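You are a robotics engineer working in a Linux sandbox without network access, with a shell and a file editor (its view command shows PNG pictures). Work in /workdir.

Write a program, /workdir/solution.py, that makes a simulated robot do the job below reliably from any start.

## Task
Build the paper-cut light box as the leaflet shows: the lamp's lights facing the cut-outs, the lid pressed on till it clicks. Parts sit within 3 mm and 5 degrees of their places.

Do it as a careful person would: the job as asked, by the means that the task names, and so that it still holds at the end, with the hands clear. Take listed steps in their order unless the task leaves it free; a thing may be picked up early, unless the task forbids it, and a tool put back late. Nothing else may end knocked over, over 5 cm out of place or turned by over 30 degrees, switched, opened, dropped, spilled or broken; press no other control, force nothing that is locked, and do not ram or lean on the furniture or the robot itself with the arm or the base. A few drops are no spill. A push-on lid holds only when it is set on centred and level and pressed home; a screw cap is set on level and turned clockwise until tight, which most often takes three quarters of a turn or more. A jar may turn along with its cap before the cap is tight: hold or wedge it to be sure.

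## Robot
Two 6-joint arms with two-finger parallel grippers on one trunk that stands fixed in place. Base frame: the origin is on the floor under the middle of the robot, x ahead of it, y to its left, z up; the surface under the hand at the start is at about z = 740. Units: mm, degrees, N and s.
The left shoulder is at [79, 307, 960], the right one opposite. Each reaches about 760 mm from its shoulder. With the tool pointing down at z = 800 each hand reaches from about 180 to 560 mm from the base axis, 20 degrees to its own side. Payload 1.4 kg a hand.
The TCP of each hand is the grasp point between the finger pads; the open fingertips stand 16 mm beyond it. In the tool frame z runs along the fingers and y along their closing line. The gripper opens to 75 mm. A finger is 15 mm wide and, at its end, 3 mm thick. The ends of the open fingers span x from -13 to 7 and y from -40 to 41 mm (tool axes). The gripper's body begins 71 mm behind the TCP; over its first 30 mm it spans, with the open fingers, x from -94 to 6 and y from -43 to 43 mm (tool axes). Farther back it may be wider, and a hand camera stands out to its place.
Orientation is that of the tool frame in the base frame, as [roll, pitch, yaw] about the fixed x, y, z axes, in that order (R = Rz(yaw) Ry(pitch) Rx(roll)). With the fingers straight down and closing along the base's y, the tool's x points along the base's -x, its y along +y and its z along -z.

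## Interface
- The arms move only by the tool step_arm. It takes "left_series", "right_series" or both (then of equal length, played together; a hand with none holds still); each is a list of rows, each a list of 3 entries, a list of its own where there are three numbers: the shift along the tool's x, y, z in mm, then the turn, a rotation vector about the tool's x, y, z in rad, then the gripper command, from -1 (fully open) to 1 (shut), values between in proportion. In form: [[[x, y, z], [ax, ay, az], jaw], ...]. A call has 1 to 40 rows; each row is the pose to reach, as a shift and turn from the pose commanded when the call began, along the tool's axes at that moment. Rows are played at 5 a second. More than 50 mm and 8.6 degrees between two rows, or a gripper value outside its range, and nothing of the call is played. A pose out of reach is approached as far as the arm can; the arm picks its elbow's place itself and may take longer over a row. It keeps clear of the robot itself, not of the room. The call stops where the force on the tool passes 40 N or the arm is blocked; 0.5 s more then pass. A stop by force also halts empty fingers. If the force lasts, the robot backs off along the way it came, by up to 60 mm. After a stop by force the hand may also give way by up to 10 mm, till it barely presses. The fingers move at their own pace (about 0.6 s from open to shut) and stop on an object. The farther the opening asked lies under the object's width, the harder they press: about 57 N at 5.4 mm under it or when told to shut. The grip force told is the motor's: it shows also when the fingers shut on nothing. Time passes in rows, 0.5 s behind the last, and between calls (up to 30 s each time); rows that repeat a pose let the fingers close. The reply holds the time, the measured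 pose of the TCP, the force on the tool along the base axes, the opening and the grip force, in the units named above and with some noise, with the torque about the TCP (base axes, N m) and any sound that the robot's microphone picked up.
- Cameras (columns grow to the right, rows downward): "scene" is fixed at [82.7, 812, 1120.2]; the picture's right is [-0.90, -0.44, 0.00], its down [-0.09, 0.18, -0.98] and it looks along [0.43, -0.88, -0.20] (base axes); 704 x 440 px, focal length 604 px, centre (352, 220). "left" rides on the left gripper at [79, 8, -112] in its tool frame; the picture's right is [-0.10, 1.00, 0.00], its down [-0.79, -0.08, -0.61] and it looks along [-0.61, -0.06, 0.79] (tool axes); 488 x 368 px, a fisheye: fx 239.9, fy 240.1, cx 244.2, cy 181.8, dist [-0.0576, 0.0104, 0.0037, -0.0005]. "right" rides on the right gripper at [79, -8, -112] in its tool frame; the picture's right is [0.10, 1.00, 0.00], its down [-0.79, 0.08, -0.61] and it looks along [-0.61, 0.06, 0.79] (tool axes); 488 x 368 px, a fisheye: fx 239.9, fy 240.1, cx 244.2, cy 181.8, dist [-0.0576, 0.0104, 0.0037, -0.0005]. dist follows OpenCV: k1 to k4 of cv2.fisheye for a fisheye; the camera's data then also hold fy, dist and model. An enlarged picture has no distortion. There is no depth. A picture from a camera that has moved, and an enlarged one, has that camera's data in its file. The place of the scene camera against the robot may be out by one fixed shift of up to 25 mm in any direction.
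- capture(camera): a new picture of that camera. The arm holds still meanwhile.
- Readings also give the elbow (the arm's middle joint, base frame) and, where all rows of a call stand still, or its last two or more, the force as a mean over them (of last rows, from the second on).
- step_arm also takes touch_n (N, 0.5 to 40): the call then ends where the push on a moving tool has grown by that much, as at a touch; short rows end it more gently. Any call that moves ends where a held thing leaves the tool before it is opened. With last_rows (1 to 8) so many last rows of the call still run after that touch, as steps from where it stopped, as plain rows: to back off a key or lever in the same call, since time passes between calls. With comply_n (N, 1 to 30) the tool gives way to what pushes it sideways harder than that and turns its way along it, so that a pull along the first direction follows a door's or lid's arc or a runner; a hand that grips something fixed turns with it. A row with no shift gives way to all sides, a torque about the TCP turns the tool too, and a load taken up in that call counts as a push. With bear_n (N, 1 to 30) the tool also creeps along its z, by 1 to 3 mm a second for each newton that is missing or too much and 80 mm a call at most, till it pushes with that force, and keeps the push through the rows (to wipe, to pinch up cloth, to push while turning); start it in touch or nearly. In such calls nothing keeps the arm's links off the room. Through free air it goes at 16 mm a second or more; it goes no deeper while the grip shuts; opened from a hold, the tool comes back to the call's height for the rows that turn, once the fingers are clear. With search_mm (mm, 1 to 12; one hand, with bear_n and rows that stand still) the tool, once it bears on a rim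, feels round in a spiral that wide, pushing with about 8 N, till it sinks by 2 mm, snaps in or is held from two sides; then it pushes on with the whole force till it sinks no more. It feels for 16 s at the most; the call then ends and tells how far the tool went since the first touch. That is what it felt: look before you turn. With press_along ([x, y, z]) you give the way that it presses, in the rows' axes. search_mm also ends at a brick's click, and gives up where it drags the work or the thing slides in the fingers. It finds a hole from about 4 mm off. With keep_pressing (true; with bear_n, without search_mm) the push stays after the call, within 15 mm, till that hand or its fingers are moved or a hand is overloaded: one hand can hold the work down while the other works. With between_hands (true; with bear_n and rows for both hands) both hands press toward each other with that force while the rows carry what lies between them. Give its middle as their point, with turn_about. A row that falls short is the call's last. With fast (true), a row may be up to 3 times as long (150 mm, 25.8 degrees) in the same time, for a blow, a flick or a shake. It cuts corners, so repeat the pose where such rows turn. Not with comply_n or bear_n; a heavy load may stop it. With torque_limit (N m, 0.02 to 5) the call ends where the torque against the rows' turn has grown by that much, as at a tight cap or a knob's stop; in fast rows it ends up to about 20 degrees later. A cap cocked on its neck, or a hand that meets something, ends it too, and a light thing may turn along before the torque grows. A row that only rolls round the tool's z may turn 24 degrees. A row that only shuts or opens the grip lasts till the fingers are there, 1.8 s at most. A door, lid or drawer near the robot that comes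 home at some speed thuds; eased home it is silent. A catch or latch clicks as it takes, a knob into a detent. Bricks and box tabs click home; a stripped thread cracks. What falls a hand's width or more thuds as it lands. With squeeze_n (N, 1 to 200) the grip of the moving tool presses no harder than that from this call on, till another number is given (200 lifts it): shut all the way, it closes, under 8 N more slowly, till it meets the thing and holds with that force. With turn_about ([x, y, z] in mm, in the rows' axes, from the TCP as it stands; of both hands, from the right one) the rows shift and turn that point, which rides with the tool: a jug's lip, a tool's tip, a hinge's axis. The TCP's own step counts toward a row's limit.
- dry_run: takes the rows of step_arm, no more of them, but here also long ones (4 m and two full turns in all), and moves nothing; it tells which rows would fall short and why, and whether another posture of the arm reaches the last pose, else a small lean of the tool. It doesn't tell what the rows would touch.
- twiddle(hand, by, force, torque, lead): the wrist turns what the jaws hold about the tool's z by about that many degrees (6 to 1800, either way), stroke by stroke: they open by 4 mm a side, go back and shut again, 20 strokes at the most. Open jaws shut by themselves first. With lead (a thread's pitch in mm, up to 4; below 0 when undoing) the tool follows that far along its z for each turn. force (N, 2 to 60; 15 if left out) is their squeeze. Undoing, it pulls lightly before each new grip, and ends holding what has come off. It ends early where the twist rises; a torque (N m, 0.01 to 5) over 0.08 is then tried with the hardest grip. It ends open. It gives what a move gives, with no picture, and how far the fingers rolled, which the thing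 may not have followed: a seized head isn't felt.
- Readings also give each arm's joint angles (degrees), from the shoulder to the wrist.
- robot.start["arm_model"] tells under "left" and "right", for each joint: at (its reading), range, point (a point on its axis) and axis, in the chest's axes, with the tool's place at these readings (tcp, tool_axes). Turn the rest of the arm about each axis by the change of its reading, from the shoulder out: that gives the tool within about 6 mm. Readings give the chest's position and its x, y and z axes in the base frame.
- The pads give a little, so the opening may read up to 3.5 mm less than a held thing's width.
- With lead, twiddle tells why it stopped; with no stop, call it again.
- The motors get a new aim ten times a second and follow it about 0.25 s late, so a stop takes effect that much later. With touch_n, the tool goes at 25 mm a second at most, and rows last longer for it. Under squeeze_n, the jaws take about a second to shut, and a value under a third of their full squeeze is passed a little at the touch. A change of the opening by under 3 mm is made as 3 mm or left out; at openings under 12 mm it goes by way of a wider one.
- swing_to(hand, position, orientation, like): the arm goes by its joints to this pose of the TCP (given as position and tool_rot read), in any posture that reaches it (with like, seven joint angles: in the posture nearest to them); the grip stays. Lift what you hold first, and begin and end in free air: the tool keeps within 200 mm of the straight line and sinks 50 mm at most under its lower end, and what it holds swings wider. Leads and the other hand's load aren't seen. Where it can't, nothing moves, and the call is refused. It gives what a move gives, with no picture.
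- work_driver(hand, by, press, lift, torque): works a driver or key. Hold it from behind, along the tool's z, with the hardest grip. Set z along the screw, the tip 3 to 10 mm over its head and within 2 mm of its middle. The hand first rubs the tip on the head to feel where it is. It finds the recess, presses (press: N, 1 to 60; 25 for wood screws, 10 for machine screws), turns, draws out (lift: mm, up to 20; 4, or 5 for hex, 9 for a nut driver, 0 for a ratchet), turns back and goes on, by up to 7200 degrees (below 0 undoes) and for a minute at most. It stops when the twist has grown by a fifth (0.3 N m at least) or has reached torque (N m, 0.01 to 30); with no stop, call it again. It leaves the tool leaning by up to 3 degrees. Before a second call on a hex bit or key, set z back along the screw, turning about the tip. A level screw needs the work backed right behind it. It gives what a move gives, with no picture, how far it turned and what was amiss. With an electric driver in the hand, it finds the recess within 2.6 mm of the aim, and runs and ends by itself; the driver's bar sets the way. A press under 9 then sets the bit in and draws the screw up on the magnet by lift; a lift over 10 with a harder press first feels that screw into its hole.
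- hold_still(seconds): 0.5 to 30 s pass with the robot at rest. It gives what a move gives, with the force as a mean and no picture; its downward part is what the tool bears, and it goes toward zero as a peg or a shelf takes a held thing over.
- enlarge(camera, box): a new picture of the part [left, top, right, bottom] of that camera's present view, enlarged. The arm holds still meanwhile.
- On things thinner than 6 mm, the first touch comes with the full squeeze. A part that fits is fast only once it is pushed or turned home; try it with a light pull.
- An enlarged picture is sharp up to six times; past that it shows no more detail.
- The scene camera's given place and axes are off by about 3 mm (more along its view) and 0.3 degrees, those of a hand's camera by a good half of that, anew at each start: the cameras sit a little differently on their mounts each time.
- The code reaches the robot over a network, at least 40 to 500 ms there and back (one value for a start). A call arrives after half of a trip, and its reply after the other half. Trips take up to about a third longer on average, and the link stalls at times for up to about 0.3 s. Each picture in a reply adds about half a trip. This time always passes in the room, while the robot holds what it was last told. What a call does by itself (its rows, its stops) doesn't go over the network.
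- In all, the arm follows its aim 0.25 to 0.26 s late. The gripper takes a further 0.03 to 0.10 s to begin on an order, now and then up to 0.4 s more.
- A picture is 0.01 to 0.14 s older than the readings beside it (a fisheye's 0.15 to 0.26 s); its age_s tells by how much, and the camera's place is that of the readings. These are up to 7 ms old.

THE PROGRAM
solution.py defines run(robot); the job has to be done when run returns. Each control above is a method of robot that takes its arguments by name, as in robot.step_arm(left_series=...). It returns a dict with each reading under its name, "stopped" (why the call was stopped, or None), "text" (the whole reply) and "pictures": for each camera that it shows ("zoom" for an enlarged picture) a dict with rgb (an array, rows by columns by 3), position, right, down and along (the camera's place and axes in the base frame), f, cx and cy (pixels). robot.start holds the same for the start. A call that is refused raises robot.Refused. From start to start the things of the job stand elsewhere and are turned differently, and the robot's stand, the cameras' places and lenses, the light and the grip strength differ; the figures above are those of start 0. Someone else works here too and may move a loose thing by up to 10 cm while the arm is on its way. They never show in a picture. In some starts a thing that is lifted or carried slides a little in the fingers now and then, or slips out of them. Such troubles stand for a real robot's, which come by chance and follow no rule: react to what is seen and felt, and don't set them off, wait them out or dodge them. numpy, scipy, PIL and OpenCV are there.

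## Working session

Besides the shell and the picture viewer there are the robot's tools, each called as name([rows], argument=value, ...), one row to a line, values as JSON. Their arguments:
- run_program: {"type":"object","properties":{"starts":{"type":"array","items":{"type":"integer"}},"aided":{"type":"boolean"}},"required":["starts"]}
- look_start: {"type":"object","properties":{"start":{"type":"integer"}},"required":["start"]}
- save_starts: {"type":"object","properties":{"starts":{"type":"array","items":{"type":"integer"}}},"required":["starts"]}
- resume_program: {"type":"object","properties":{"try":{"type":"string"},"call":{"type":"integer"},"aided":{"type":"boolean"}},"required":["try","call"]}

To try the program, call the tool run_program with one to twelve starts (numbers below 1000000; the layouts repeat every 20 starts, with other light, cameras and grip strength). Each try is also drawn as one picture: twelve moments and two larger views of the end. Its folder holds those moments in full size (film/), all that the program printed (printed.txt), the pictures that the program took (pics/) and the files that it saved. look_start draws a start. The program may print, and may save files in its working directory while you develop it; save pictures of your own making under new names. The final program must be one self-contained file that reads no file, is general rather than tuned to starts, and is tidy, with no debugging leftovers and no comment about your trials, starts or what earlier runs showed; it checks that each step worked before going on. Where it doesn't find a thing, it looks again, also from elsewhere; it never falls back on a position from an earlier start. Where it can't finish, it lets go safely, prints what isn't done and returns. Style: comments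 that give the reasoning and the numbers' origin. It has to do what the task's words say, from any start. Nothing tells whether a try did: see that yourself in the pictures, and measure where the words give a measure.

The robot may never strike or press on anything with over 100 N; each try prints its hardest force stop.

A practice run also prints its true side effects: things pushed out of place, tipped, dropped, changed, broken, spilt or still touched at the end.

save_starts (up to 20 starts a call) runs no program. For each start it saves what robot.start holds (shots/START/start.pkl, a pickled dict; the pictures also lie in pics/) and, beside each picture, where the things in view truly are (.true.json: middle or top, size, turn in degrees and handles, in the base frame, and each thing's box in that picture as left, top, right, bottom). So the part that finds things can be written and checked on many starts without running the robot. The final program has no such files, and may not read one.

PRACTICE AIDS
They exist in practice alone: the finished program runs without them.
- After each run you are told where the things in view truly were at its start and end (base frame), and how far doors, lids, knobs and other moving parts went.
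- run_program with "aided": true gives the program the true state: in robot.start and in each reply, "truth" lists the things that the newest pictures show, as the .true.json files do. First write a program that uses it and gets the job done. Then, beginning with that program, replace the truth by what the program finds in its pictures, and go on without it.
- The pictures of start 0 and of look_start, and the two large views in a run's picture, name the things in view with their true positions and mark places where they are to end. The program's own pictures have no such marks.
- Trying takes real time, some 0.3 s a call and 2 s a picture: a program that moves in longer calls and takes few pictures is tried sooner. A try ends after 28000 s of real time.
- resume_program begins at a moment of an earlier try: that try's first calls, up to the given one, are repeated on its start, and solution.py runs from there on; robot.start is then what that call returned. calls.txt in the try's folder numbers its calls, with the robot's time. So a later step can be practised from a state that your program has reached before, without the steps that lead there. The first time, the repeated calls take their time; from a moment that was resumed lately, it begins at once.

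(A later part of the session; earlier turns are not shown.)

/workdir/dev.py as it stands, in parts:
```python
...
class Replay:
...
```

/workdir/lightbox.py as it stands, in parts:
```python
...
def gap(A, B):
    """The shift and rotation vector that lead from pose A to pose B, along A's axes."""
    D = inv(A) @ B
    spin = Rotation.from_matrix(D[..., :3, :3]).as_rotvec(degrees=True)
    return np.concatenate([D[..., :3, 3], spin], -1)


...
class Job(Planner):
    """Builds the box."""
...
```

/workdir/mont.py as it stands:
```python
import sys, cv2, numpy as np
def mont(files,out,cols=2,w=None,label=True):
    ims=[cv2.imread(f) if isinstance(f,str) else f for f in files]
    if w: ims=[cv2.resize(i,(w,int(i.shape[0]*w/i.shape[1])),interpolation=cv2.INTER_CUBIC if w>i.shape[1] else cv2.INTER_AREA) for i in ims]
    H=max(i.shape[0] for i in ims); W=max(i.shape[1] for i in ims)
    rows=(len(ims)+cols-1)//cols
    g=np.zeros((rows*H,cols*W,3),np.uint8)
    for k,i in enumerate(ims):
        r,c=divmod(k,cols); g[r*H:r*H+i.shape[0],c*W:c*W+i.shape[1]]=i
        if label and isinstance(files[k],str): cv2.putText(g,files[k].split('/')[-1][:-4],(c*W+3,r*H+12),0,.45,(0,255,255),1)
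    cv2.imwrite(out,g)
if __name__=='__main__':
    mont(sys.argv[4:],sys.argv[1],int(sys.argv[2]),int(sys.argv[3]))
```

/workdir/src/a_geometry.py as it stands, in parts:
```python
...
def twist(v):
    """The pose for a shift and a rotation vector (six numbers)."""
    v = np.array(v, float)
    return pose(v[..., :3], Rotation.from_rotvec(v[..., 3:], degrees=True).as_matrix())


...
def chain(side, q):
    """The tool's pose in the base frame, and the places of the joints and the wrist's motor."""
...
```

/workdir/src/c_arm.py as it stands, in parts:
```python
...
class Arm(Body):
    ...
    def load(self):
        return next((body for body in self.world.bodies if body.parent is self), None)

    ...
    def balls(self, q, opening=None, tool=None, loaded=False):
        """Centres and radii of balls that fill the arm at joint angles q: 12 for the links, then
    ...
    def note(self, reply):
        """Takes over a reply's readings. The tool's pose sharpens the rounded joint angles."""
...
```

run_program(starts=[200,201,202,203,204,205,206,208,210,213,215,217], aided=true)

```text
start 200: the program ran to its end; ended at 1742 s after 689 calls; force stops 0; side effects: none; picture: runs/018_start200/film.png
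truly, at the start (base frame, mm): snowman cut-out middle [490.0, -300.0, 798.0], turned -90.0 degrees; fir tree cut-out middle [380.0, 150.0, 798.0], turned -90.0 degrees; village cut-out middle [380.0, -300.0, 798.0], turned -90.0 degrees; mountain cut-out middle [570.0, 150.0, 798.0], turned -90.0 degrees; night sky cut-out middle [475.0, 150.0, 798.0], turned -90.0 degrees; battery lamp panel middle [585.0, -300.0, 797.0], turned -90.0 degrees; light box lid middle [384.0, -117.0, 767.0], turned 53.0 degrees; light box board middle [470.0, -75.0, 753.0], turned -90.0 degrees; light box frame middle [530.0, -75.0, 806.0], turned -90.0 degrees
truly, at the end (base frame, mm): snowman cut-out middle [473.0, -75.0, 806.0], turned -90.0 degrees; fir tree cut-out middle [486.0, -74.0, 806.0], turned -89.0 degrees; village cut-out middle [499.0, -75.0, 806.0], turned -90.0 degrees; light box lid middle [508.0, -75.0, 877.0], turned 90.0 degrees
Trying again, because the lid does not go into its place.
Trying again, because the lid does not go into its place.
END time 3102 calls 689
fails 8 big 16

start 201: the program ran to its end; ended at 855 s after 294 calls; force stops 0; side effects: none; picture: runs/018_start201/film.png
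truly, at the start (base frame, mm): snowman cut-out middle [440.0, -250.0, 798.0], turned -90.0 degrees; fir tree cut-out middle [330.0, 200.0, 798.0], turned -90.0 degrees; village cut-out middle [330.0, -250.0, 798.0], turned -90.0 degrees; mountain cut-out middle [520.0, 200.0, 798.0], turned -90.0 degrees; night sky cut-out middle [425.0, 200.0, 798.0], turned -90.0 degrees; battery lamp panel middle [535.0, -250.0, 797.0], turned -90.0 degrees; light box lid middle [320.0, -85.0, 767.0], turned -161.0 degrees; light box frame middle [480.0, -25.0, 806.0], turned -90.0 degrees; light box board middle [420.0, -25.0, 753.0], turned -90.0 degrees
truly, at the end (base frame, mm): snowman cut-out middle [445.0, -25.0, 806.0], turned -90.0 degrees; fir tree cut-out middle [458.0, -25.0, 806.0], turned -90.0 degrees; village cut-out middle [471.0, -24.0, 806.0], turned -90.0 degrees; mountain cut-out middle [484.0, -25.0, 806.0], turned -90.0 degrees; light box lid middle [480.0, -25.0, 877.0], turned -90.0 degrees
END time 1820 calls 294
fails 0 big 0

start 202: the program ran to its end; ended at 1024 s after 355 calls; force stops 0; side effects: none; picture: runs/018_start202/film.png
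truly, at the start (base frame, mm): snowman cut-out middle [440.0, -150.0, 798.0], turned -90.0 degrees; fir tree cut-out middle [330.0, 300.0, 798.0], turned -90.0 degrees; village cut-out middle [330.0, -150.0, 798.0], turned -90.0 degrees; mountain cut-out middle [520.0, 300.0, 798.0], turned -90.0 degrees; night sky cut-out middle [425.0, 300.0, 798.0], turned -90.0 degrees; battery lamp panel middle [535.0, -150.0, 797.0], turned -90.0 degrees; light box lid middle [313.0, 58.0, 767.0], turned 91.0 degrees
truly, at the end (base frame, mm): snowman cut-out middle [445.0, 76.0, 806.0], turned -90.0 degrees; fir tree cut-out middle [458.0, 76.0, 806.0], turned -90.0 degrees; village cut-out middle [471.0, 76.0, 806.0], turned -90.0 degrees; mountain cut-out middle [483.0, 75.0, 806.0], turned -90.0 degrees; light box lid middle [480.0, 76.0, 877.0], turned 90.0 degrees
END time 2211 calls 355
fails 1 big 2

start 203: the program ran to its end; ended at 1320 s after 477 calls; force stops 0; side effects: none; picture: runs/018_start203/film.png
truly, at the start (base frame, mm): snowman cut-out middle [540.0, -150.0, 798.0], turned -90.0 degrees; fir tree cut-out middle [430.0, 300.0, 798.0], turned -90.0 degrees; village cut-out middle [430.0, -150.0, 798.0], turned -90.0 degrees; mountain cut-out middle [620.0, 300.0, 798.0], turned -90.0 degrees; night sky cut-out middle [525.0, 300.0, 798.0], turned -90.0 degrees; battery lamp panel middle [635.0, -150.0, 797.0], turned -90.0 degrees; light box lid middle [450.0, 84.0, 767.0], turned 75.0 degrees
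truly, at the end (base frame, mm): snowman cut-out middle [525.0, 75.0, 806.0], turned -91.0 degrees; fir tree cut-out middle [538.0, 74.0, 806.0], turned -91.0 degrees; village cut-out middle [551.0, 74.0, 806.0], turned -91.0 degrees; mountain cut-out middle [564.0, 74.0, 806.0], turned -91.0 degrees; light box lid middle [561.0, 74.0, 877.0], turned 89.0 degrees
Trying again, because the lamp slipped out of the fingers.
END time 2512 calls 477
fails 1 big 3

start 204: the program ran to its end; ended at 1082 s after 419 calls; force stops 0; side effects: none; picture: runs/018_start204/film.png
truly, at the start (base frame, mm): snowman cut-out middle [490.0, -150.0, 798.0], turned -90.0 degrees; fir tree cut-out middle [380.0, 300.0, 798.0], turned -90.0 degrees; village cut-out middle [380.0, -150.0, 798.0], turned -90.0 degrees; mountain cut-out middle [570.0, 300.0, 798.0], turned -90.0 degrees; night sky cut-out middle [475.0, 300.0, 798.0], turned -90.0 degrees; battery lamp panel middle [585.0, -150.0, 797.0], turned -90.0 degrees; light box lid middle [378.0, 145.0, 767.0], turned -176.0 degrees
truly, at the end (base frame, mm): snowman cut-out middle [484.0, 76.0, 806.0], turned -90.0 degrees; fir tree cut-out middle [497.0, 75.0, 806.0], turned -90.0 degrees; village cut-out middle [509.0, 75.0, 806.0], turned -90.0 degrees; light box lid middle [519.0, 75.0, 877.0], turned -90.0 degrees
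END time 2306 calls 419
fails 0 big 0

start 205: the program ran to its end; ended at 900 s after 334 calls; force stops 0; side effects: none; picture: runs/018_start205/film.png
truly, at the start (base frame, mm): snowman cut-out middle [390.0, -250.0, 798.0], turned -90.0 degrees; fir tree cut-out middle [280.0, 200.0, 798.0], turned -90.0 degrees; village cut-out middle [280.0, -250.0, 798.0], turned -90.0 degrees; mountain cut-out middle [470.0, 200.0, 798.0], turned -90.0 degrees; night sky cut-out middle [375.0, 200.0, 798.0], turned -90.0 degrees; battery lamp panel middle [485.0, -250.0, 797.0], turned -90.0 degrees; light box lid middle [290.0, -25.0, 767.0], turned -90.0 degrees; light box frame middle [430.0, -25.0, 806.0], turned -90.0 degrees; light box board middle [370.0, -25.0, 753.0], turned -90.0 degrees; light box leaflet middle [661.0, -55.0, 873.0], turned -91.0 degrees
truly, at the end (base frame, mm): snowman cut-out middle [395.0, -25.0, 806.0], turned -90.0 degrees; fir tree cut-out middle [408.0, -24.0, 806.0], turned -90.0 degrees; village cut-out middle [421.0, -25.0, 806.0], turned -90.0 degrees; light box lid middle [430.0, -25.0, 877.0], turned -90.0 degrees
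Trying again, because the mountain is not seen in its place.
END time 2046 calls 334
fails 0 big 3

start 206: the program ran to its end; ended at 1205 s after 448 calls; force stops 0; side effects: none; picture: runs/018_start206/film.png
truly, at the start (base frame, mm): snowman cut-out middle [540.0, -200.0, 798.0], turned -90.0 degrees; fir tree cut-out middle [430.0, 250.0, 798.0], turned -90.0 degrees; village cut-out middle [430.0, -200.0, 798.0], turned -90.0 degrees; mountain cut-out middle [620.0, 250.0, 798.0], turned -90.0 degrees; night sky cut-out middle [525.0, 250.0, 798.0], turned -90.0 degrees; battery lamp panel middle [635.0, -200.0, 797.0], turned -90.0 degrees; light box lid middle [440.0, 25.0, 767.0], turned -90.0 degrees
truly, at the end (base frame, mm): snowman cut-out middle [524.0, 24.0, 806.0], turned -91.0 degrees; fir tree cut-out middle [536.0, 24.0, 806.0], turned -91.0 degrees; village cut-out middle [549.0, 24.0, 806.0], turned -91.0 degrees; mountain cut-out middle [562.0, 24.0, 806.0], turned -91.0 degrees; light box lid middle [558.0, 23.0, 877.0], turned -91.0 degrees
END time 2365 calls 448
fails 0 big 5

start 208: the program ran to its end; ended at 954 s after 353 calls; force stops 0; side effects: none; picture: runs/018_start208/film.png
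truly, at the start (base frame, mm): snowman cut-out middle [440.0, -200.0, 798.0], turned -90.0 degrees; fir tree cut-out middle [330.0, 250.0, 798.0], turned -90.0 degrees; village cut-out middle [330.0, -200.0, 798.0], turned -90.0 degrees; mountain cut-out middle [520.0, 250.0, 798.0], turned -90.0 degrees; night sky cut-out middle [425.0, 250.0, 798.0], turned -90.0 degrees; battery lamp panel middle [535.0, -200.0, 797.0], turned -90.0 degrees; light box lid middle [316.0, 4.0, 767.0], turned 171.0 degrees; light box board middle [420.0, 25.0, 753.0], turned -90.0 degrees; light box frame middle [480.0, 25.0, 806.0], turned -90.0 degrees
truly, at the end (base frame, mm): snowman cut-out middle [445.0, 26.0, 806.0], turned -90.0 degrees; fir tree cut-out middle [458.0, 26.0, 806.0], turned -90.0 degrees; village cut-out middle [471.0, 25.0, 806.0], turned -90.0 degrees; light box lid middle [480.0, 25.0, 877.0], turned 90.0 degrees
END time 2145 calls 353
fails 1 big 2

start 210: the program ran to its end; ended at 919 s after 333 calls; force stops 0; side effects: none; picture: runs/018_start210/film.png
truly, at the start (base frame, mm): snowman cut-out middle [340.0, -250.0, 798.0], turned -90.0 degrees; fir tree cut-out middle [230.0, 200.0, 798.0], turned -90.0 degrees; village cut-out middle [230.0, -250.0, 798.0], turned -90.0 degrees; mountain cut-out middle [420.0, 200.0, 798.0], turned -90.0 degrees; night sky cut-out middle [325.0, 200.0, 798.0], turned -90.0 degrees; battery lamp panel middle [435.0, -250.0, 797.0], turned -90.0 degrees; light box lid middle [240.0, -25.0, 767.0], turned -90.0 degrees; light box frame middle [380.0, -25.0, 806.0], turned -90.0 degrees; light box board middle [320.0, -25.0, 753.0], turned -90.0 degrees; light box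 leaflet middle [630.0, -91.0, 873.0], turned -86.0 degrees
truly, at the end (base frame, mm): snowman cut-out middle [345.0, -26.0, 806.0], turned -90.0 degrees; fir tree cut-out middle [358.0, -25.0, 806.0], turned -90.0 degrees; village cut-out middle [371.0, -25.0, 806.0], turned -90.0 degrees; mountain cut-out middle [384.0, -24.0, 806.0], turned -90.0 degrees; light box lid middle [380.0, -25.0, 877.0], turned -89.0 degrees
END time 2045 calls 333
fails 1 big 1

start 213: the program ran to its end; ended at 1042 s after 252 calls; force stops 0; side effects: none; picture: runs/018_start213/film.png
truly, at the start (base frame, mm): snowman cut-out middle [390.0, -200.0, 798.0], turned -90.0 degrees; fir tree cut-out middle [280.0, 250.0, 798.0], turned -90.0 degrees; village cut-out middle [280.0, -200.0, 798.0], turned -90.0 degrees; mountain cut-out middle [470.0, 250.0, 798.0], turned -90.0 degrees; night sky cut-out middle [375.0, 250.0, 798.0], turned -90.0 degrees; battery lamp panel middle [485.0, -200.0, 797.0], turned -90.0 degrees; light box lid middle [290.0, 25.0, 767.0], turned -90.0 degrees; light box frame middle [430.0, 25.0, 806.0], turned -90.0 degrees; light box board middle [370.0, 25.0, 753.0], turned -90.0 degrees; light box leaflet middle [659.0, 60.0, 873.0], turned -85.0 degrees
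truly, at the end (base frame, mm): snowman cut-out middle [395.0, 25.0, 806.0], turned -90.0 degrees; fir tree cut-out middle [333.0, 274.0, 776.0], turned -90.0 degrees; village cut-out middle [280.0, -200.0, 798.0], turned -90.0 degrees; mountain cut-out middle [470.0, 250.0, 798.0], turned -90.0 degrees; night sky cut-out middle [377.0, 250.0, 798.0], turned -90.0 degrees; battery lamp panel middle [485.0, -200.0, 797.0], turned -90.0 degrees; light box lid middle [290.0, 25.0, 767.0], turned -90.0 degrees; light box frame middle [430.0, 25.0, 806.0], turned -90.0 degrees; light box board middle [370.0, 25.0, 753.0], turned -90.0 degrees
Trying again, because the fir tree is not seen over the frame.
Trying again, because the fir tree is not seen where it stood.
Trying again, because the fir tree is not seen where it stood.
Trying again, because the board with the kit is not to be seen.
Not fitted: fir tree, village, mountain, night sky, lamp, lid, because the board with the kit is not to be seen.
END time 1838 calls 252
fails 6 big 4

start 215: the program ran to its end; ended at 1551 s after 540 calls; force stops 0; side effects: none; picture: runs/018_start215/film.png
truly, at the start (base frame, mm): snowman cut-out middle [540.0, -300.0, 798.0], turned -90.0 degrees; fir tree cut-out middle [430.0, 150.0, 798.0], turned -90.0 degrees; village cut-out middle [430.0, -300.0, 798.0], turned -90.0 degrees; mountain cut-out middle [620.0, 150.0, 798.0], turned -90.0 degrees; night sky cut-out middle [525.0, 150.0, 798.0], turned -90.0 degrees; battery lamp panel middle [635.0, -300.0, 797.0], turned -90.0 degrees; light box lid middle [410.0, -50.0, 767.0], turned -103.0 degrees; light box board middle [520.0, -75.0, 753.0], turned -90.0 degrees; light box frame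 middle [580.0, -75.0, 806.0], turned -90.0 degrees
truly, at the end (base frame, mm): snowman cut-out middle [529.0, -77.0, 806.0], turned -91.0 degrees; fir tree cut-out middle [542.0, -77.0, 806.0], turned -91.0 degrees; village cut-out middle [555.0, -77.0, 806.0], turned -91.0 degrees; mountain cut-out middle [568.0, -76.0, 806.0], turned -91.0 degrees; light box lid middle [564.0, -77.0, 877.0], turned -91.0 degrees
Trying again, because the lid does not go into its place.
END time 2766 calls 540
fails 5 big 3

start 217: the program ran to its end; ended at 1252 s after 451 calls; force stops 0; side effects: none; picture: runs/018_start217/film.png
truly, at the start (base frame, mm): snowman cut-out middle [540.0, -150.0, 798.0], turned -90.0 degrees; fir tree cut-out middle [430.0, 300.0, 798.0], turned -90.0 degrees; village cut-out middle [430.0, -150.0, 798.0], turned -90.0 degrees; mountain cut-out middle [620.0, 300.0, 798.0], turned -90.0 degrees; night sky cut-out middle [525.0, 300.0, 798.0], turned -90.0 degrees; battery lamp panel middle [635.0, -150.0, 797.0], turned -90.0 degrees; light box lid middle [440.0, 75.0, 767.0], turned -90.0 degrees; light box board middle [520.0, 75.0, 753.0], turned -90.0 degrees; light box frame middle [580.0, 75.0, 806.0], turned -90.0 degrees
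truly, at the end (base frame, mm): snowman cut-out middle [532.0, 76.0, 806.0], turned -90.0 degrees; fir tree cut-out middle [545.0, 75.0, 806.0], turned -90.0 degrees; village cut-out middle [558.0, 76.0, 806.0], turned -90.0 degrees; mountain cut-out middle [571.0, 75.0, 806.0], turned -90.0 degrees; light box lid middle [567.0, 75.0, 877.0], turned -90.0 degrees
END time 2487 calls 451
fails 1 big 0
```

```bash
cd /workdir; cp -r src src_old5; sed -n '/== fir/,$p' runs/018_start213/dev.txt | cut -c1-230 | head -70
```

```text
== fir tree t=338 c53 right th 56.0 cam low tcp [ 0.  -3.3 94.9]
   TEXT 55 right hand out of reach, approached as far as the arm can: row 3 (row 3: the arm would meet the other arm; short by 3.0 mm and 1.0 degrees)
    search frame 0.00
   [11 c56] r brd 0.87 frm 0.00 [60.  -0.8 -0.1] anc [239] part 0.79/109 at [-90.3 225.3   0.   -0.   -0.    0.1] th 54.4 cam low tcp [  2.6 -27.1 136.1] n [5.1 1.3] w 38.0
   TEXT 60 right hand out of reach, approached as far as the arm can: row 1 (row 1: the arm would meet the other arm; short by 7.0 mm and 1.0 degrees)
    settle 9.9->2.1 in 3 [[0.1, 3.1, -4.4, -0.4, -0.3, 4.2], [0.6, 2.2, 1.5, 1.2, 1.1, 1.0]]
    search frame 0.00
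   [12 c61] r brd 0.88 frm 0.00 [60.  -0.8 -0.1] anc [229] part 0.80/95 at [-90.5 225.5   0.   -0.    0.    0.2] th 57.2 cam low tcp [ -2.   -3.  113.7] n [ 0.9 -0.3] w 38.0
    settle 4.7->1.3 in 3 [[0.1, 4.0, -4.5, -0.4, -0.6, 4.8], [0.6, 2.3, 1.5, 1.2, 0.9, 1.2]]
    search frame 0.00
   [13 c66] r brd 0.85 frm 0.00 [60.  -0.8 -0.1] anc [206] part 0.57/95 at [-90.6 224.9   0.   -0.   -0.1  -0. ] th 57.3 cam low tcp [ 0.3 -3.6 96.1] n [ 0.9 -0.5] w 38.0
    settle 1.0->1.0 in 0 
  grip right 0 -> 0.9 c67
   TEXT 68 right hand out of reach, approached as far as the arm can: row 1 (row 1: the arm would meet the other arm; short by 7.0 mm and 1.0 degrees)
   TEXT 69 right hand out of reach, approached as far as the arm can: row 7 (row 7: the arm would meet the other arm; short by 4.0 mm and 0.0 degrees)
   TEXT 70 right hand out of reach, approached as far as the arm can: row 1 (row 1: the arm would meet the other arm; short by 22.0 mm and 3.0 degrees)
   TEXT 71 right hand out of reach, approached as far as the arm can: row 5 (row 5: the arm would meet the other arm; short by 21.0 mm and 3.0 degrees)
    search fir tree 0.49
   [14 c77] lr brd 0.65 frm 0.74 [61.5 -2.   0. ] anc [876, 32] part 0.58/409 seat [-219.5  256.8   16.9    3.3   -9.8   10.6] th 56.5 cam low tcp [-0.4 -3.2 95.2] n [0.2 0.1] w 0.9 ERR [ 8.4  9.4 -1.9] BIG
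   TEXT 78 right hand out of reach, approached as far as the arm can: row 1 (row 1: the arm would meet the other arm; short by 18.0 mm and 1.0 degrees)
   TEXT 79 right hand out of reach, approached as far as the arm can: row 4 (row 4: the arm would meet the robot's body; short by 21.0 mm and 4.0 degrees)
   [15 c84] lr brd 0.83 frm 0.74 [61.1 -1.8  0. ] anc [926, 25] part 0.86/184 seat [-222.6  272.3   28.6    3.1  -10.5    9.2] th 57.2 cam low tcp [-0.4 -2.7 95.7] n [0.1 0.2] w 0.9 ERR [ 9.7 12.8  0.6] BIG
   TEXT 85 right hand out of reach, approached as far as the arm can: row 1 (row 1: the arm would meet the other arm; short by 37.0 mm and 3.0 degrees)
   [16 c91] lr brd 0.77 frm 0.71 [60.4 -1.1 -0.1] anc [538, 14] part 0.85/410 seat [-151.8  276.3   84.    10.7  -15.     5.8] th 57.1 cam low tcp [-0.5 -3.5 95.3] n [0.3 0.1] w 0.9 ERR [10.7 10.2  0.4] BIG
   [17 c98] lr brd 0.86 frm 0.76 [60.1 -1.   0.2] anc [667, 0] part 0.86/401 seat [-166.3  211.5  132.2   24.8  -20.1   -9. ] th 57.1 cam low tcp [-0.4 -3.7 95.7] n [0.2 0.1] w 0.9 ERR [ 7.1 10.1  1.7] BIG
Trying again, because the fir tree is not seen over the frame.
    search frame 0.00
   [18 c101] r brd 0.00 frm 0.00 [60.1 -1.   0.2] anc [0] part 0.89/90 at [-72.1 200.8 182.3  28.2  -6.6 -13.2] th 57.5 cam low tcp [-0.4 -4.9 95.7] n [0.2 0.1] w 0.9
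    settle 96.9->86.2 in 6 [[-87.8, -10.3, -26.9, 104.1, -54.1, -49.5], [0.7, 2.3, 1.5, 0.4, 1.6, 1.2]]
    search frame 0.00
   [19 c108] r brd 0.43 frm 0.00 [60.1 -1.   0.2] anc [13] part 0.89/89 at [-27.8 285.8 106.2   9.5  -7.1   5.8] th 57.5 cam low tcp [-0.4 -5.9 95.7] n [0.3 0.1] w 0.9
    settle 88.4->17.0 in 6 [[-84.5, -22.3, -7.8, 93.1, -47.5, -51.3], [0.7, 2.3, 1.5, 1.6, 1.6, 1.2]]
    search frame 0.00
   [20 c115] r brd 0.76 frm 0.00 [60.1 -1.   0.2] anc [122] part 0.81/91 at [-88.4 255.3  31.    1.1   9.7  -0.2] th 57.5 cam low tcp [-0.4 -5.6 95.7] n [0.3 0.2] w 0.9
    settle 15.2->15.2 in 6 [[-86.1, -29.5, 0.6, 90.3, -45.9, -52.6], [0.7, 2.3, 1.5, 1.6, 1.6, 1.2]]
  grip right 38 -> 38.0 c123
   TEXT 125 right hand out of reach, approached as far as the arm can: row 31 (row 31: the arm would meet the robot's body; short by 9.0 mm and 3.0 degrees)
   TEXT 126 right hand out of reach, approached as far as the arm can: row 1 (row 1: the arm would meet the robot's body; short by 5.0 mm and 2.0 degrees)
   [21 c128] lr brd 0.30 frm 0.74 [60.1 -0.6  0.1] anc [0, 195]
   TEXT 131 right hand out of reach, approached as far as the arm can: row 2 (row 2: the arm would meet the robot's body; short by 4.0 mm and 1.0 degrees)
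   TEXT 135 right hand out of reach, approached as far as the arm can: row 32 (row 32: the arm would meet the robot's body; short by 4.0 mm and 1.0 degrees)
   TEXT 136 right hand out of reach, approached as far as the arm can: row 1 (row 1: the arm would meet the robot's body; short by 4.0 mm and 1.0 degrees)
   TEXT 141 right hand out of reach, approached as far as the arm can: row 3 (row 3: the arm would meet the robot's body; short by 6.0 mm and 2.0 degrees)
   TEXT 142 right hand out of reach, approached as far as the arm can: row 21 (row 21: the arm would meet the robot's body; short by 4.0 mm and 1.0 degrees)
== fir tree t=923 c144 right th 56.0 cam low tcp [ 0.  -3.3 94.9]
   TEXT 146 right hand out of reach, approached as far as the arm can: row 3 (row 3: the arm would meet the robot's body; short by 13.0 mm and 7.0 degrees)
   TEXT 147 right hand out of reach, approached as far as the arm can: row 12 (row 12: the arm would meet the robot's body; short by 7.0 mm and 1.0 degrees)
    search fir tree 0.21
   [22 c148] r brd 0.00 frm 0.61 [60.1 -0.4  0.1] anc [324] part 0.24/88 at [-90.7 225.7  -0.   -0.   -2.4  -0. ] th 34.7 cam low tcp [ -83.1 -296.9  188.9] n [-8.8 55.2] w 38.0
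   TEXT 149 right hand out of reach, approached as far as the arm can: row 4 (row 4: the arm would meet the robot's body; short by 7.0 mm and 2.0 degrees)
  FAIL close_in
   [23 c151] l brd 0.88 frm 0.72 [60.2 -0.4  0.1] anc [422]
    mat fir tree False [-90.7 225.7  -0.   -0.   -2.4  -0. ]
   TEXT 152 right hand out of reach, approached as far as the arm can: row 26 (row 26: the arm would meet the robot's body; short by 6.0 mm and 0.0 degrees)
   TEXT 153 right hand out of reach, approached as far as the arm can: row 1 (row 1: the arm would meet the robot's body; short by 6.0 mm and 0.0 degrees)
   [24 c154] r brd 0.00 frm 0.64 [60.2 -0.3  0.1] anc [351]
    mat fir tree False [-90.7 225.7  -0.   -0.   -2.4  -0. ]
   [25 c156] l brd 0.83 frm 0.70 [60.3 -0.4  0.1] anc [505]
    mat fir tree True [-150.1  261.5   -2.5   -0.    -2.4   -0. ]
== fir tree t=1021 c156 right th 48.0 cam low tcp [ 0.  -1.9 96.7]
   TEXT 158 right hand out of reach, approached as far as the arm can: row 3 (row 3: the arm would meet the robot's body; short by 3.0 mm and 1.0 degrees)
   TEXT 159 right hand out of reach, approached as far as the arm can: row 1 (row 1: the arm would meet the robot's body; short by 8.0 mm and 1.0 degrees)
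    search fir tree 0.05
   [26 c160] r brd 0.22 frm 0.83 [59.9  0.2  0. ] anc [426] part 0.05/63 at [-150.1  261.6   -2.5   -0.    -2.7   -0. ] th 34.3 cam low tcp [ -10.4 -399.   188.1] n [-1.6 55.1] w 38.0
  FAIL close_in
   [27 c163] l brd 0.78 frm 0.38 [59.9  0.1  0. ] anc [334]
    mat fir tree True [-150.   255.9   -2.5   -0.    -2.7    0.1]
== fir tree t=1076 c163 right th 48.0 cam low tcp [ 0.  -1.9 96.7]
   TEXT 165 right hand out of reach, approached as far as the arm can: row 28 (row 28: the arm would meet the robot's body; short by 10.0 mm and 0.0 degrees)
   TEXT 166 right hand out of reach, approached as far as the arm can: row 1 (row 1: the arm would meet the robot's body; short by 7.0 mm and 0.0 degrees)
```

View /workdir/runs/018_start213/film.png

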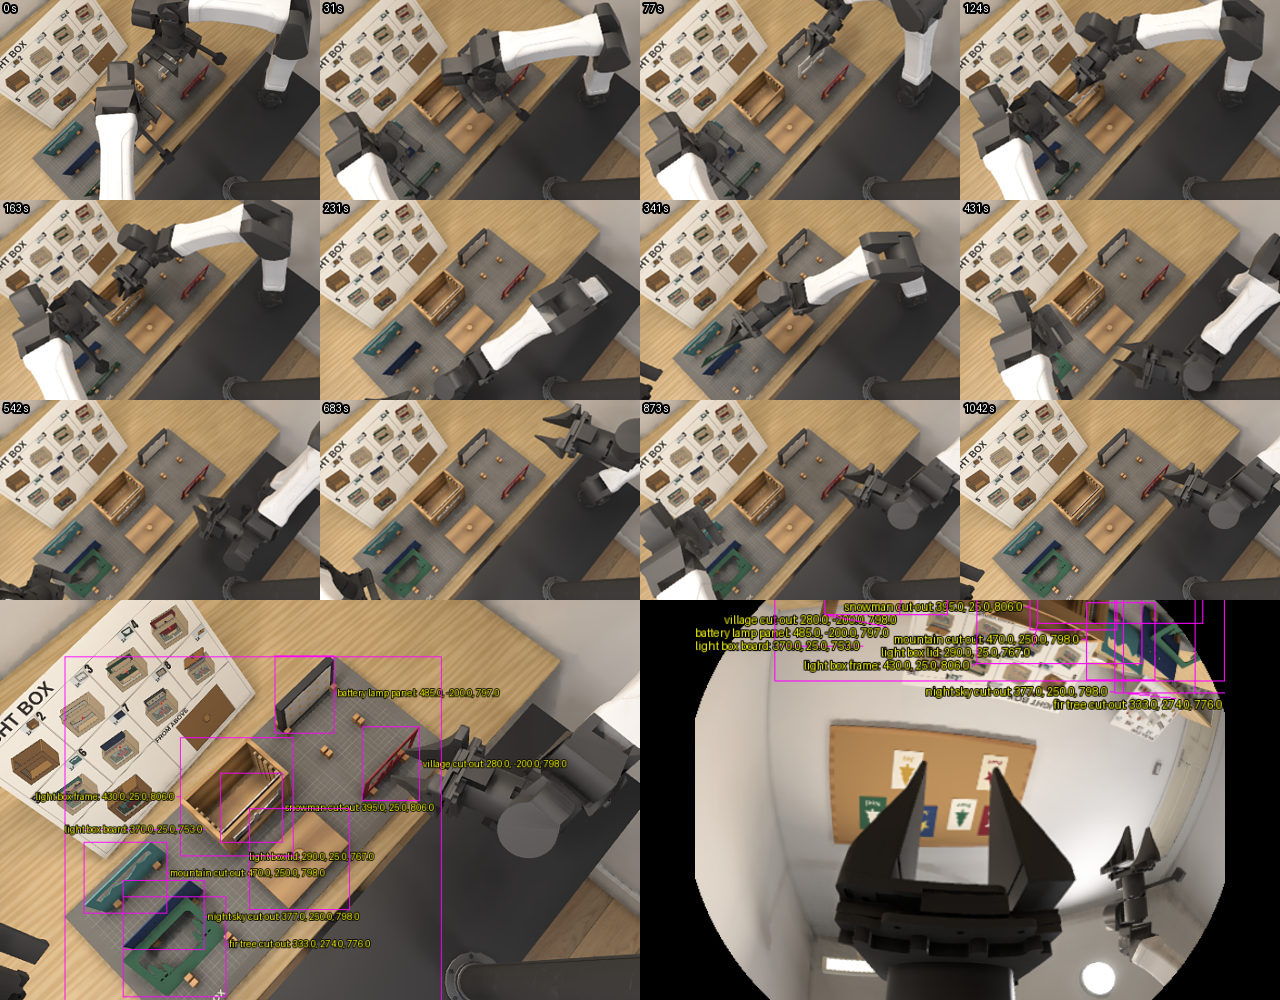

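```bash
cd /workdir && grep -c "out of reach" runs/018_*/dev.txt | tr '\n' ' '; grep -h "out of reach" runs/01[5-7]_*/printed.txt | cut -c1-200 | head; grep "out of reach" runs/018_*/dev.txt | grep -v start213 | cut -c1-220|head -20; cat > t37.py <<'E'
from dev import *
L=pickle.load(open('runs/018_start213/log.pkl','rb'))
r=Replay('runs/018_start213/log.pkl'); j=Job(r)
print(L[55][2]['text'])
def Q(o,n): return np.delete(o[n+'_joint angles'],2)
last=None
for i in range(53,100):
    n,k,o=L[i]
    if n!='step_arm': continue
    for a in j.arms: a.note(o)
    R,Lf=j.arms[1],j.arms[0]
    c,rr=R.balls(R.q); c2,r2=Lf.balls(Lf.q)
    D=norm(c[:,None]-c2,axis=-1)-rr[:,None]-r2; a,b=np.unravel_index(D.argmin(),D.shape)
    s=list(k)[0]; row=k[s][-1]; T=chain(-1,R.q)[0]
    d=''
    if s[0]=='r' and last is not None: d=gap(last@twist(np.r_[row[0],np.degrees(row[1])]),T).round(0)
    last=T
    print(i,s[0],len(k[s]),Q(o,'right'),Q(o,'left'),round(D.min()),a,b,d,[l[-62:] for l in o['text'].split('\n') if 'reach' in l])
E
python t37.py
```

```text
runs/018_start200/dev.txt:1 runs/018_start201/dev.txt:0 runs/018_start202/dev.txt:0 runs/018_start203/dev.txt:0 runs/018_start204/dev.txt:0 runs/018_start205/dev.txt:0 runs/018_start206/dev.txt:0 runs/018_start208/dev.txt:0 runs/018_start210/dev.txt:1 runs/018_start213/dev.txt:33 runs/018_start215/dev.txt:0 runs/018_start217/dev.txt:0 runs/018_start200/dev.txt:   TEXT 681 left hand out of reach, approached as far as the arm can: row 1 (row 1: the arm can't take that pose from this posture; short by 0.0 mm and 3.0 degrees)
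runs/018_start210/dev.txt:   TEXT 260 right hand out of reach, approached as far as the arm can: row 1 (row 1: the arm would meet the other arm; short by 9.0 mm and 1.0 degrees)
time_s: 185.3
left_position: [357.4, 117.4, 1023.2]
left_tool_rot: [-144.0, 8.9, 177.7]
left_wrist_force: [-1.0, -0.1, -1.3]
left_torque: [0.03, 0.01, -0.04]
left_gripper_width: 75.1
left_grip_force: 0.2
left_joint angles: [14.8, 9.0, 0.0, 91.9, 61.8, 56.9, 14.8]
left_elbow: [118.9, 284.0, 1221.1]
right_position: [274.3, 230.6, 896.3]
right_tool_rot: [-174.0, 56.5, -86.2]
right_wrist_force: [-3.7, -8.8, -0.4]
right_torque: [0.05, -0.13, -0.04]
right_gripper_width: 38.0
right_grip_force: 0.1
right_joint angles: [63.8, 35.9, 0.0, 92.9, -3.2, 71.1, -17.0]
right_elbow: [136.9, -142.9, 1174.2]
right hand out of reach, approached as far as the arm can: row 3 (row 3: the arm would meet the other arm; short by 3.0 mm and 1.0 degrees)
right joints allow a turn about the tool's z of: [30.0, 0.0]
chest position: [0.1, -0.1, 959.9]
chest axes: [[1.0, 0.0, 0.0], [0.0, 1.0, 0.0], [0.0, 0.0, 1.0]]
54 r 40 [ 63.4  32.   97.6  -3.3  72.2 -21. ] [14.8  9.  91.9 61.8 56.9 14.8] 28 11 53  []
55 r 12 [ 63.8  35.9  92.9  -3.2  71.1 -17. ] [14.8  9.  91.9 61.8 56.9 14.8] 18 11 53 [ 10.   6. -15.  -0.   2.  -4.] ['arm would meet the other arm; short by 3.0 mm and 1.0 degrees)']
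57 r 8 [ 64.5  42.9  90.7  -6.7  68.8 -11.7] [14.8  9.  91.9 61.8 56.9 14.8] 38 11 53 [13.  9. 10. -2.  2.  2.] []
58 r 5 [ 64.2  42.9  89.4  -6.7  68.8 -11.3] [14.8  9.  91.8 61.8 56.9 14.8] 32 11 53 [-3. -2. -0.  1. -0.  0.] []
59 r 5 [ 64.3  42.9  89.6  -8.8  69.1 -10.7] [14.8  9.  91.8 61.8 56.9 14.8] 31 11 53 [-4. -0.  0.  0. -0. -0.] []
60 r 4 [ 64.4  42.1  89.6  -8.7  69.4 -11.3] [14.8  9.  91.8 61.8 56.9 14.8] 25 11 53 [-7. -0. -1. -0. -1. -1.] ['arm would meet the other arm; short by 7.0 mm and 1.0 degrees)']
62 r 6 [ 64.4  43.1  89.6  -9.6  70.9 -11.6] [14.8  9.  91.8 61.8 56.9 14.8] 30 11 53 [-8. -4. -5.  1. -1. -1.] []
63 r 5 [ 64.3  43.3  90.2 -10.4  70.4 -11.6] [14.8  9.  91.8 61.8 56.9 14.8] 34 11 53 [ 1.  0. -1. -0. -0. -0.] []
64 r 5 [ 64.3  43.5  90.7 -10.9  69.4 -11.5] [14.8  9.  91.8 61.8 56.9 14.8] 38 11 23 [ 2.  3.  0. -1.  0. -0.] []
65 r 5 [ 64.3  43.9  91.2 -12.5  69.9 -11. ] [14.8  9.  91.8 61.8 56.9 14.8] 38 11 23 [ 0. -2.  1.  1. -0.  0.] []
67 r 5 [ 64.2  43.8  91.2 -12.5  69.8 -11.1] [14.8  9.  91.8 61.8 56.9 14.8] 37 11 23 [ 0. -0. -0. -0. -0. -0.] []
68 r 11 [ 64.5  42.4  91.1 -11.7  69.8 -11. ] [14.9  9.  91.8 61.8 56.9 14.8] 31 11 53 [15. -0. 11. -0. -1. -0.] ['arm would meet the other arm; short by 7.0 mm and 1.0 degrees)']
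69 r 40 [ 77.   39.7  95.5 -14.4  76.4 -15.5] [14.9  9.  91.8 61.8 56.9 14.8] 36 40 0 [-103.  153.  222.  -14.   -3.   -6.] ['arm would meet the other arm; short by 4.0 mm and 0.0 degrees)']
70 r 40 [ 77.   39.6  95.5 -14.3  76.5 -15.6] [14.9  9.  91.8 61.8 56.9 14.8] 36 40 0 [ 56. 136.  15.  11.  -1.  -8.] ['rm would meet the other arm; short by 22.0 mm and 3.0 degrees)']
71 r 5 [ 77.1  39.7  95.6 -15.9  76.7 -15.6] [14.9  9.  91.8 61.8 56.9 14.8] 33 40 0 [ 8. -3.  5. -1. -0.  3.] ['rm would meet the other arm; short by 21.0 mm and 3.0 degrees)']
72 l 40 [ 77.1  39.6  95.7 -15.9  76.7 -15.6] [-40.4  26.8 128.3  58.3  37.3 -23.5] 52 35 0  []
73 l 1 [ 77.1  39.6  95.7 -16.   76.7 -15.6] [-40.4  26.8 128.3  58.8  37.4 -23.6] 52 35 0  []
78 r 40 [ 78.4  40.1  93.4 -15.9  78.4 -15.6] [-40.4  26.9 128.1  59.1  37.4 -23.6] 36 35 0 [ 92. -11. 188.  -2.  10.  10.] ['rm would meet the other arm; short by 18.0 mm and 1.0 degrees)']
79 r 14 [ 78.3  40.3  93.4 -16.   78.6 -15.5] [-40.4  26.9 128.1  59.1  37.4 -23.6] 38 35 0 [-72.  79.  29.  -9.  -4. -22.] ["would meet the robot's body; short by 21.0 mm and 4.0 degrees)"]
80 l 12 [ 78.3  40.3  93.5 -16.   78.6 -15.4] [-34.   12.7 125.9  64.5  29.8 -24.2] 40 40 0  []
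85 r 40 [ 78.3  40.4  93.6 -16.   78.6 -15.4] [-34.   12.7 126.1  64.4  29.8 -24.2] 41 40 0 [-16. -80.  94.  -4.   7. -10.] ['rm would meet the other arm; short by 37.0 mm and 3.0 degrees)']
86 r 18 [ 71.8  35.3  96.8 -22.6  76.  -18.6] [-34.   12.6 126.1  64.4  29.8 -24.2] 46 44 12 [ 7.  2.  3. -0.  0.  1.] []
87 l 14 [ 71.8  35.3  96.8 -22.6  76.  -18.6] [-44.2   4.5 120.3  59.8  38.1 -32.6] 63 40 0  []
92 r 40 [ 76.6  18.9 131.4 -57.3  92.8 -12.9] [-44.3   4.5 120.3  59.5  38.1 -32.9] 119 35 0 [15.  1.  4. -1.  2. -1.] []
93 r 4 [ 76.6  18.7 131.6 -57.7  92.9 -12.9] [-44.3   4.5 120.3  59.5  38.1 -32.9] 120 33 0 [ 2. -0. -2.  1. -1.  0.] []
94 l 35 [ 76.6  18.6 131.6 -57.7  92.9 -12.8] [ -7.1 -18.4 129.5  44.5  57.7   4.4] 73 13 53  []
99 l 27 [ 76.6  18.4 131.7 -57.7  92.9 -12.8] [-10.  -14.5  84.8  59.8  90.3  -0.4] 112 40 0  []
```

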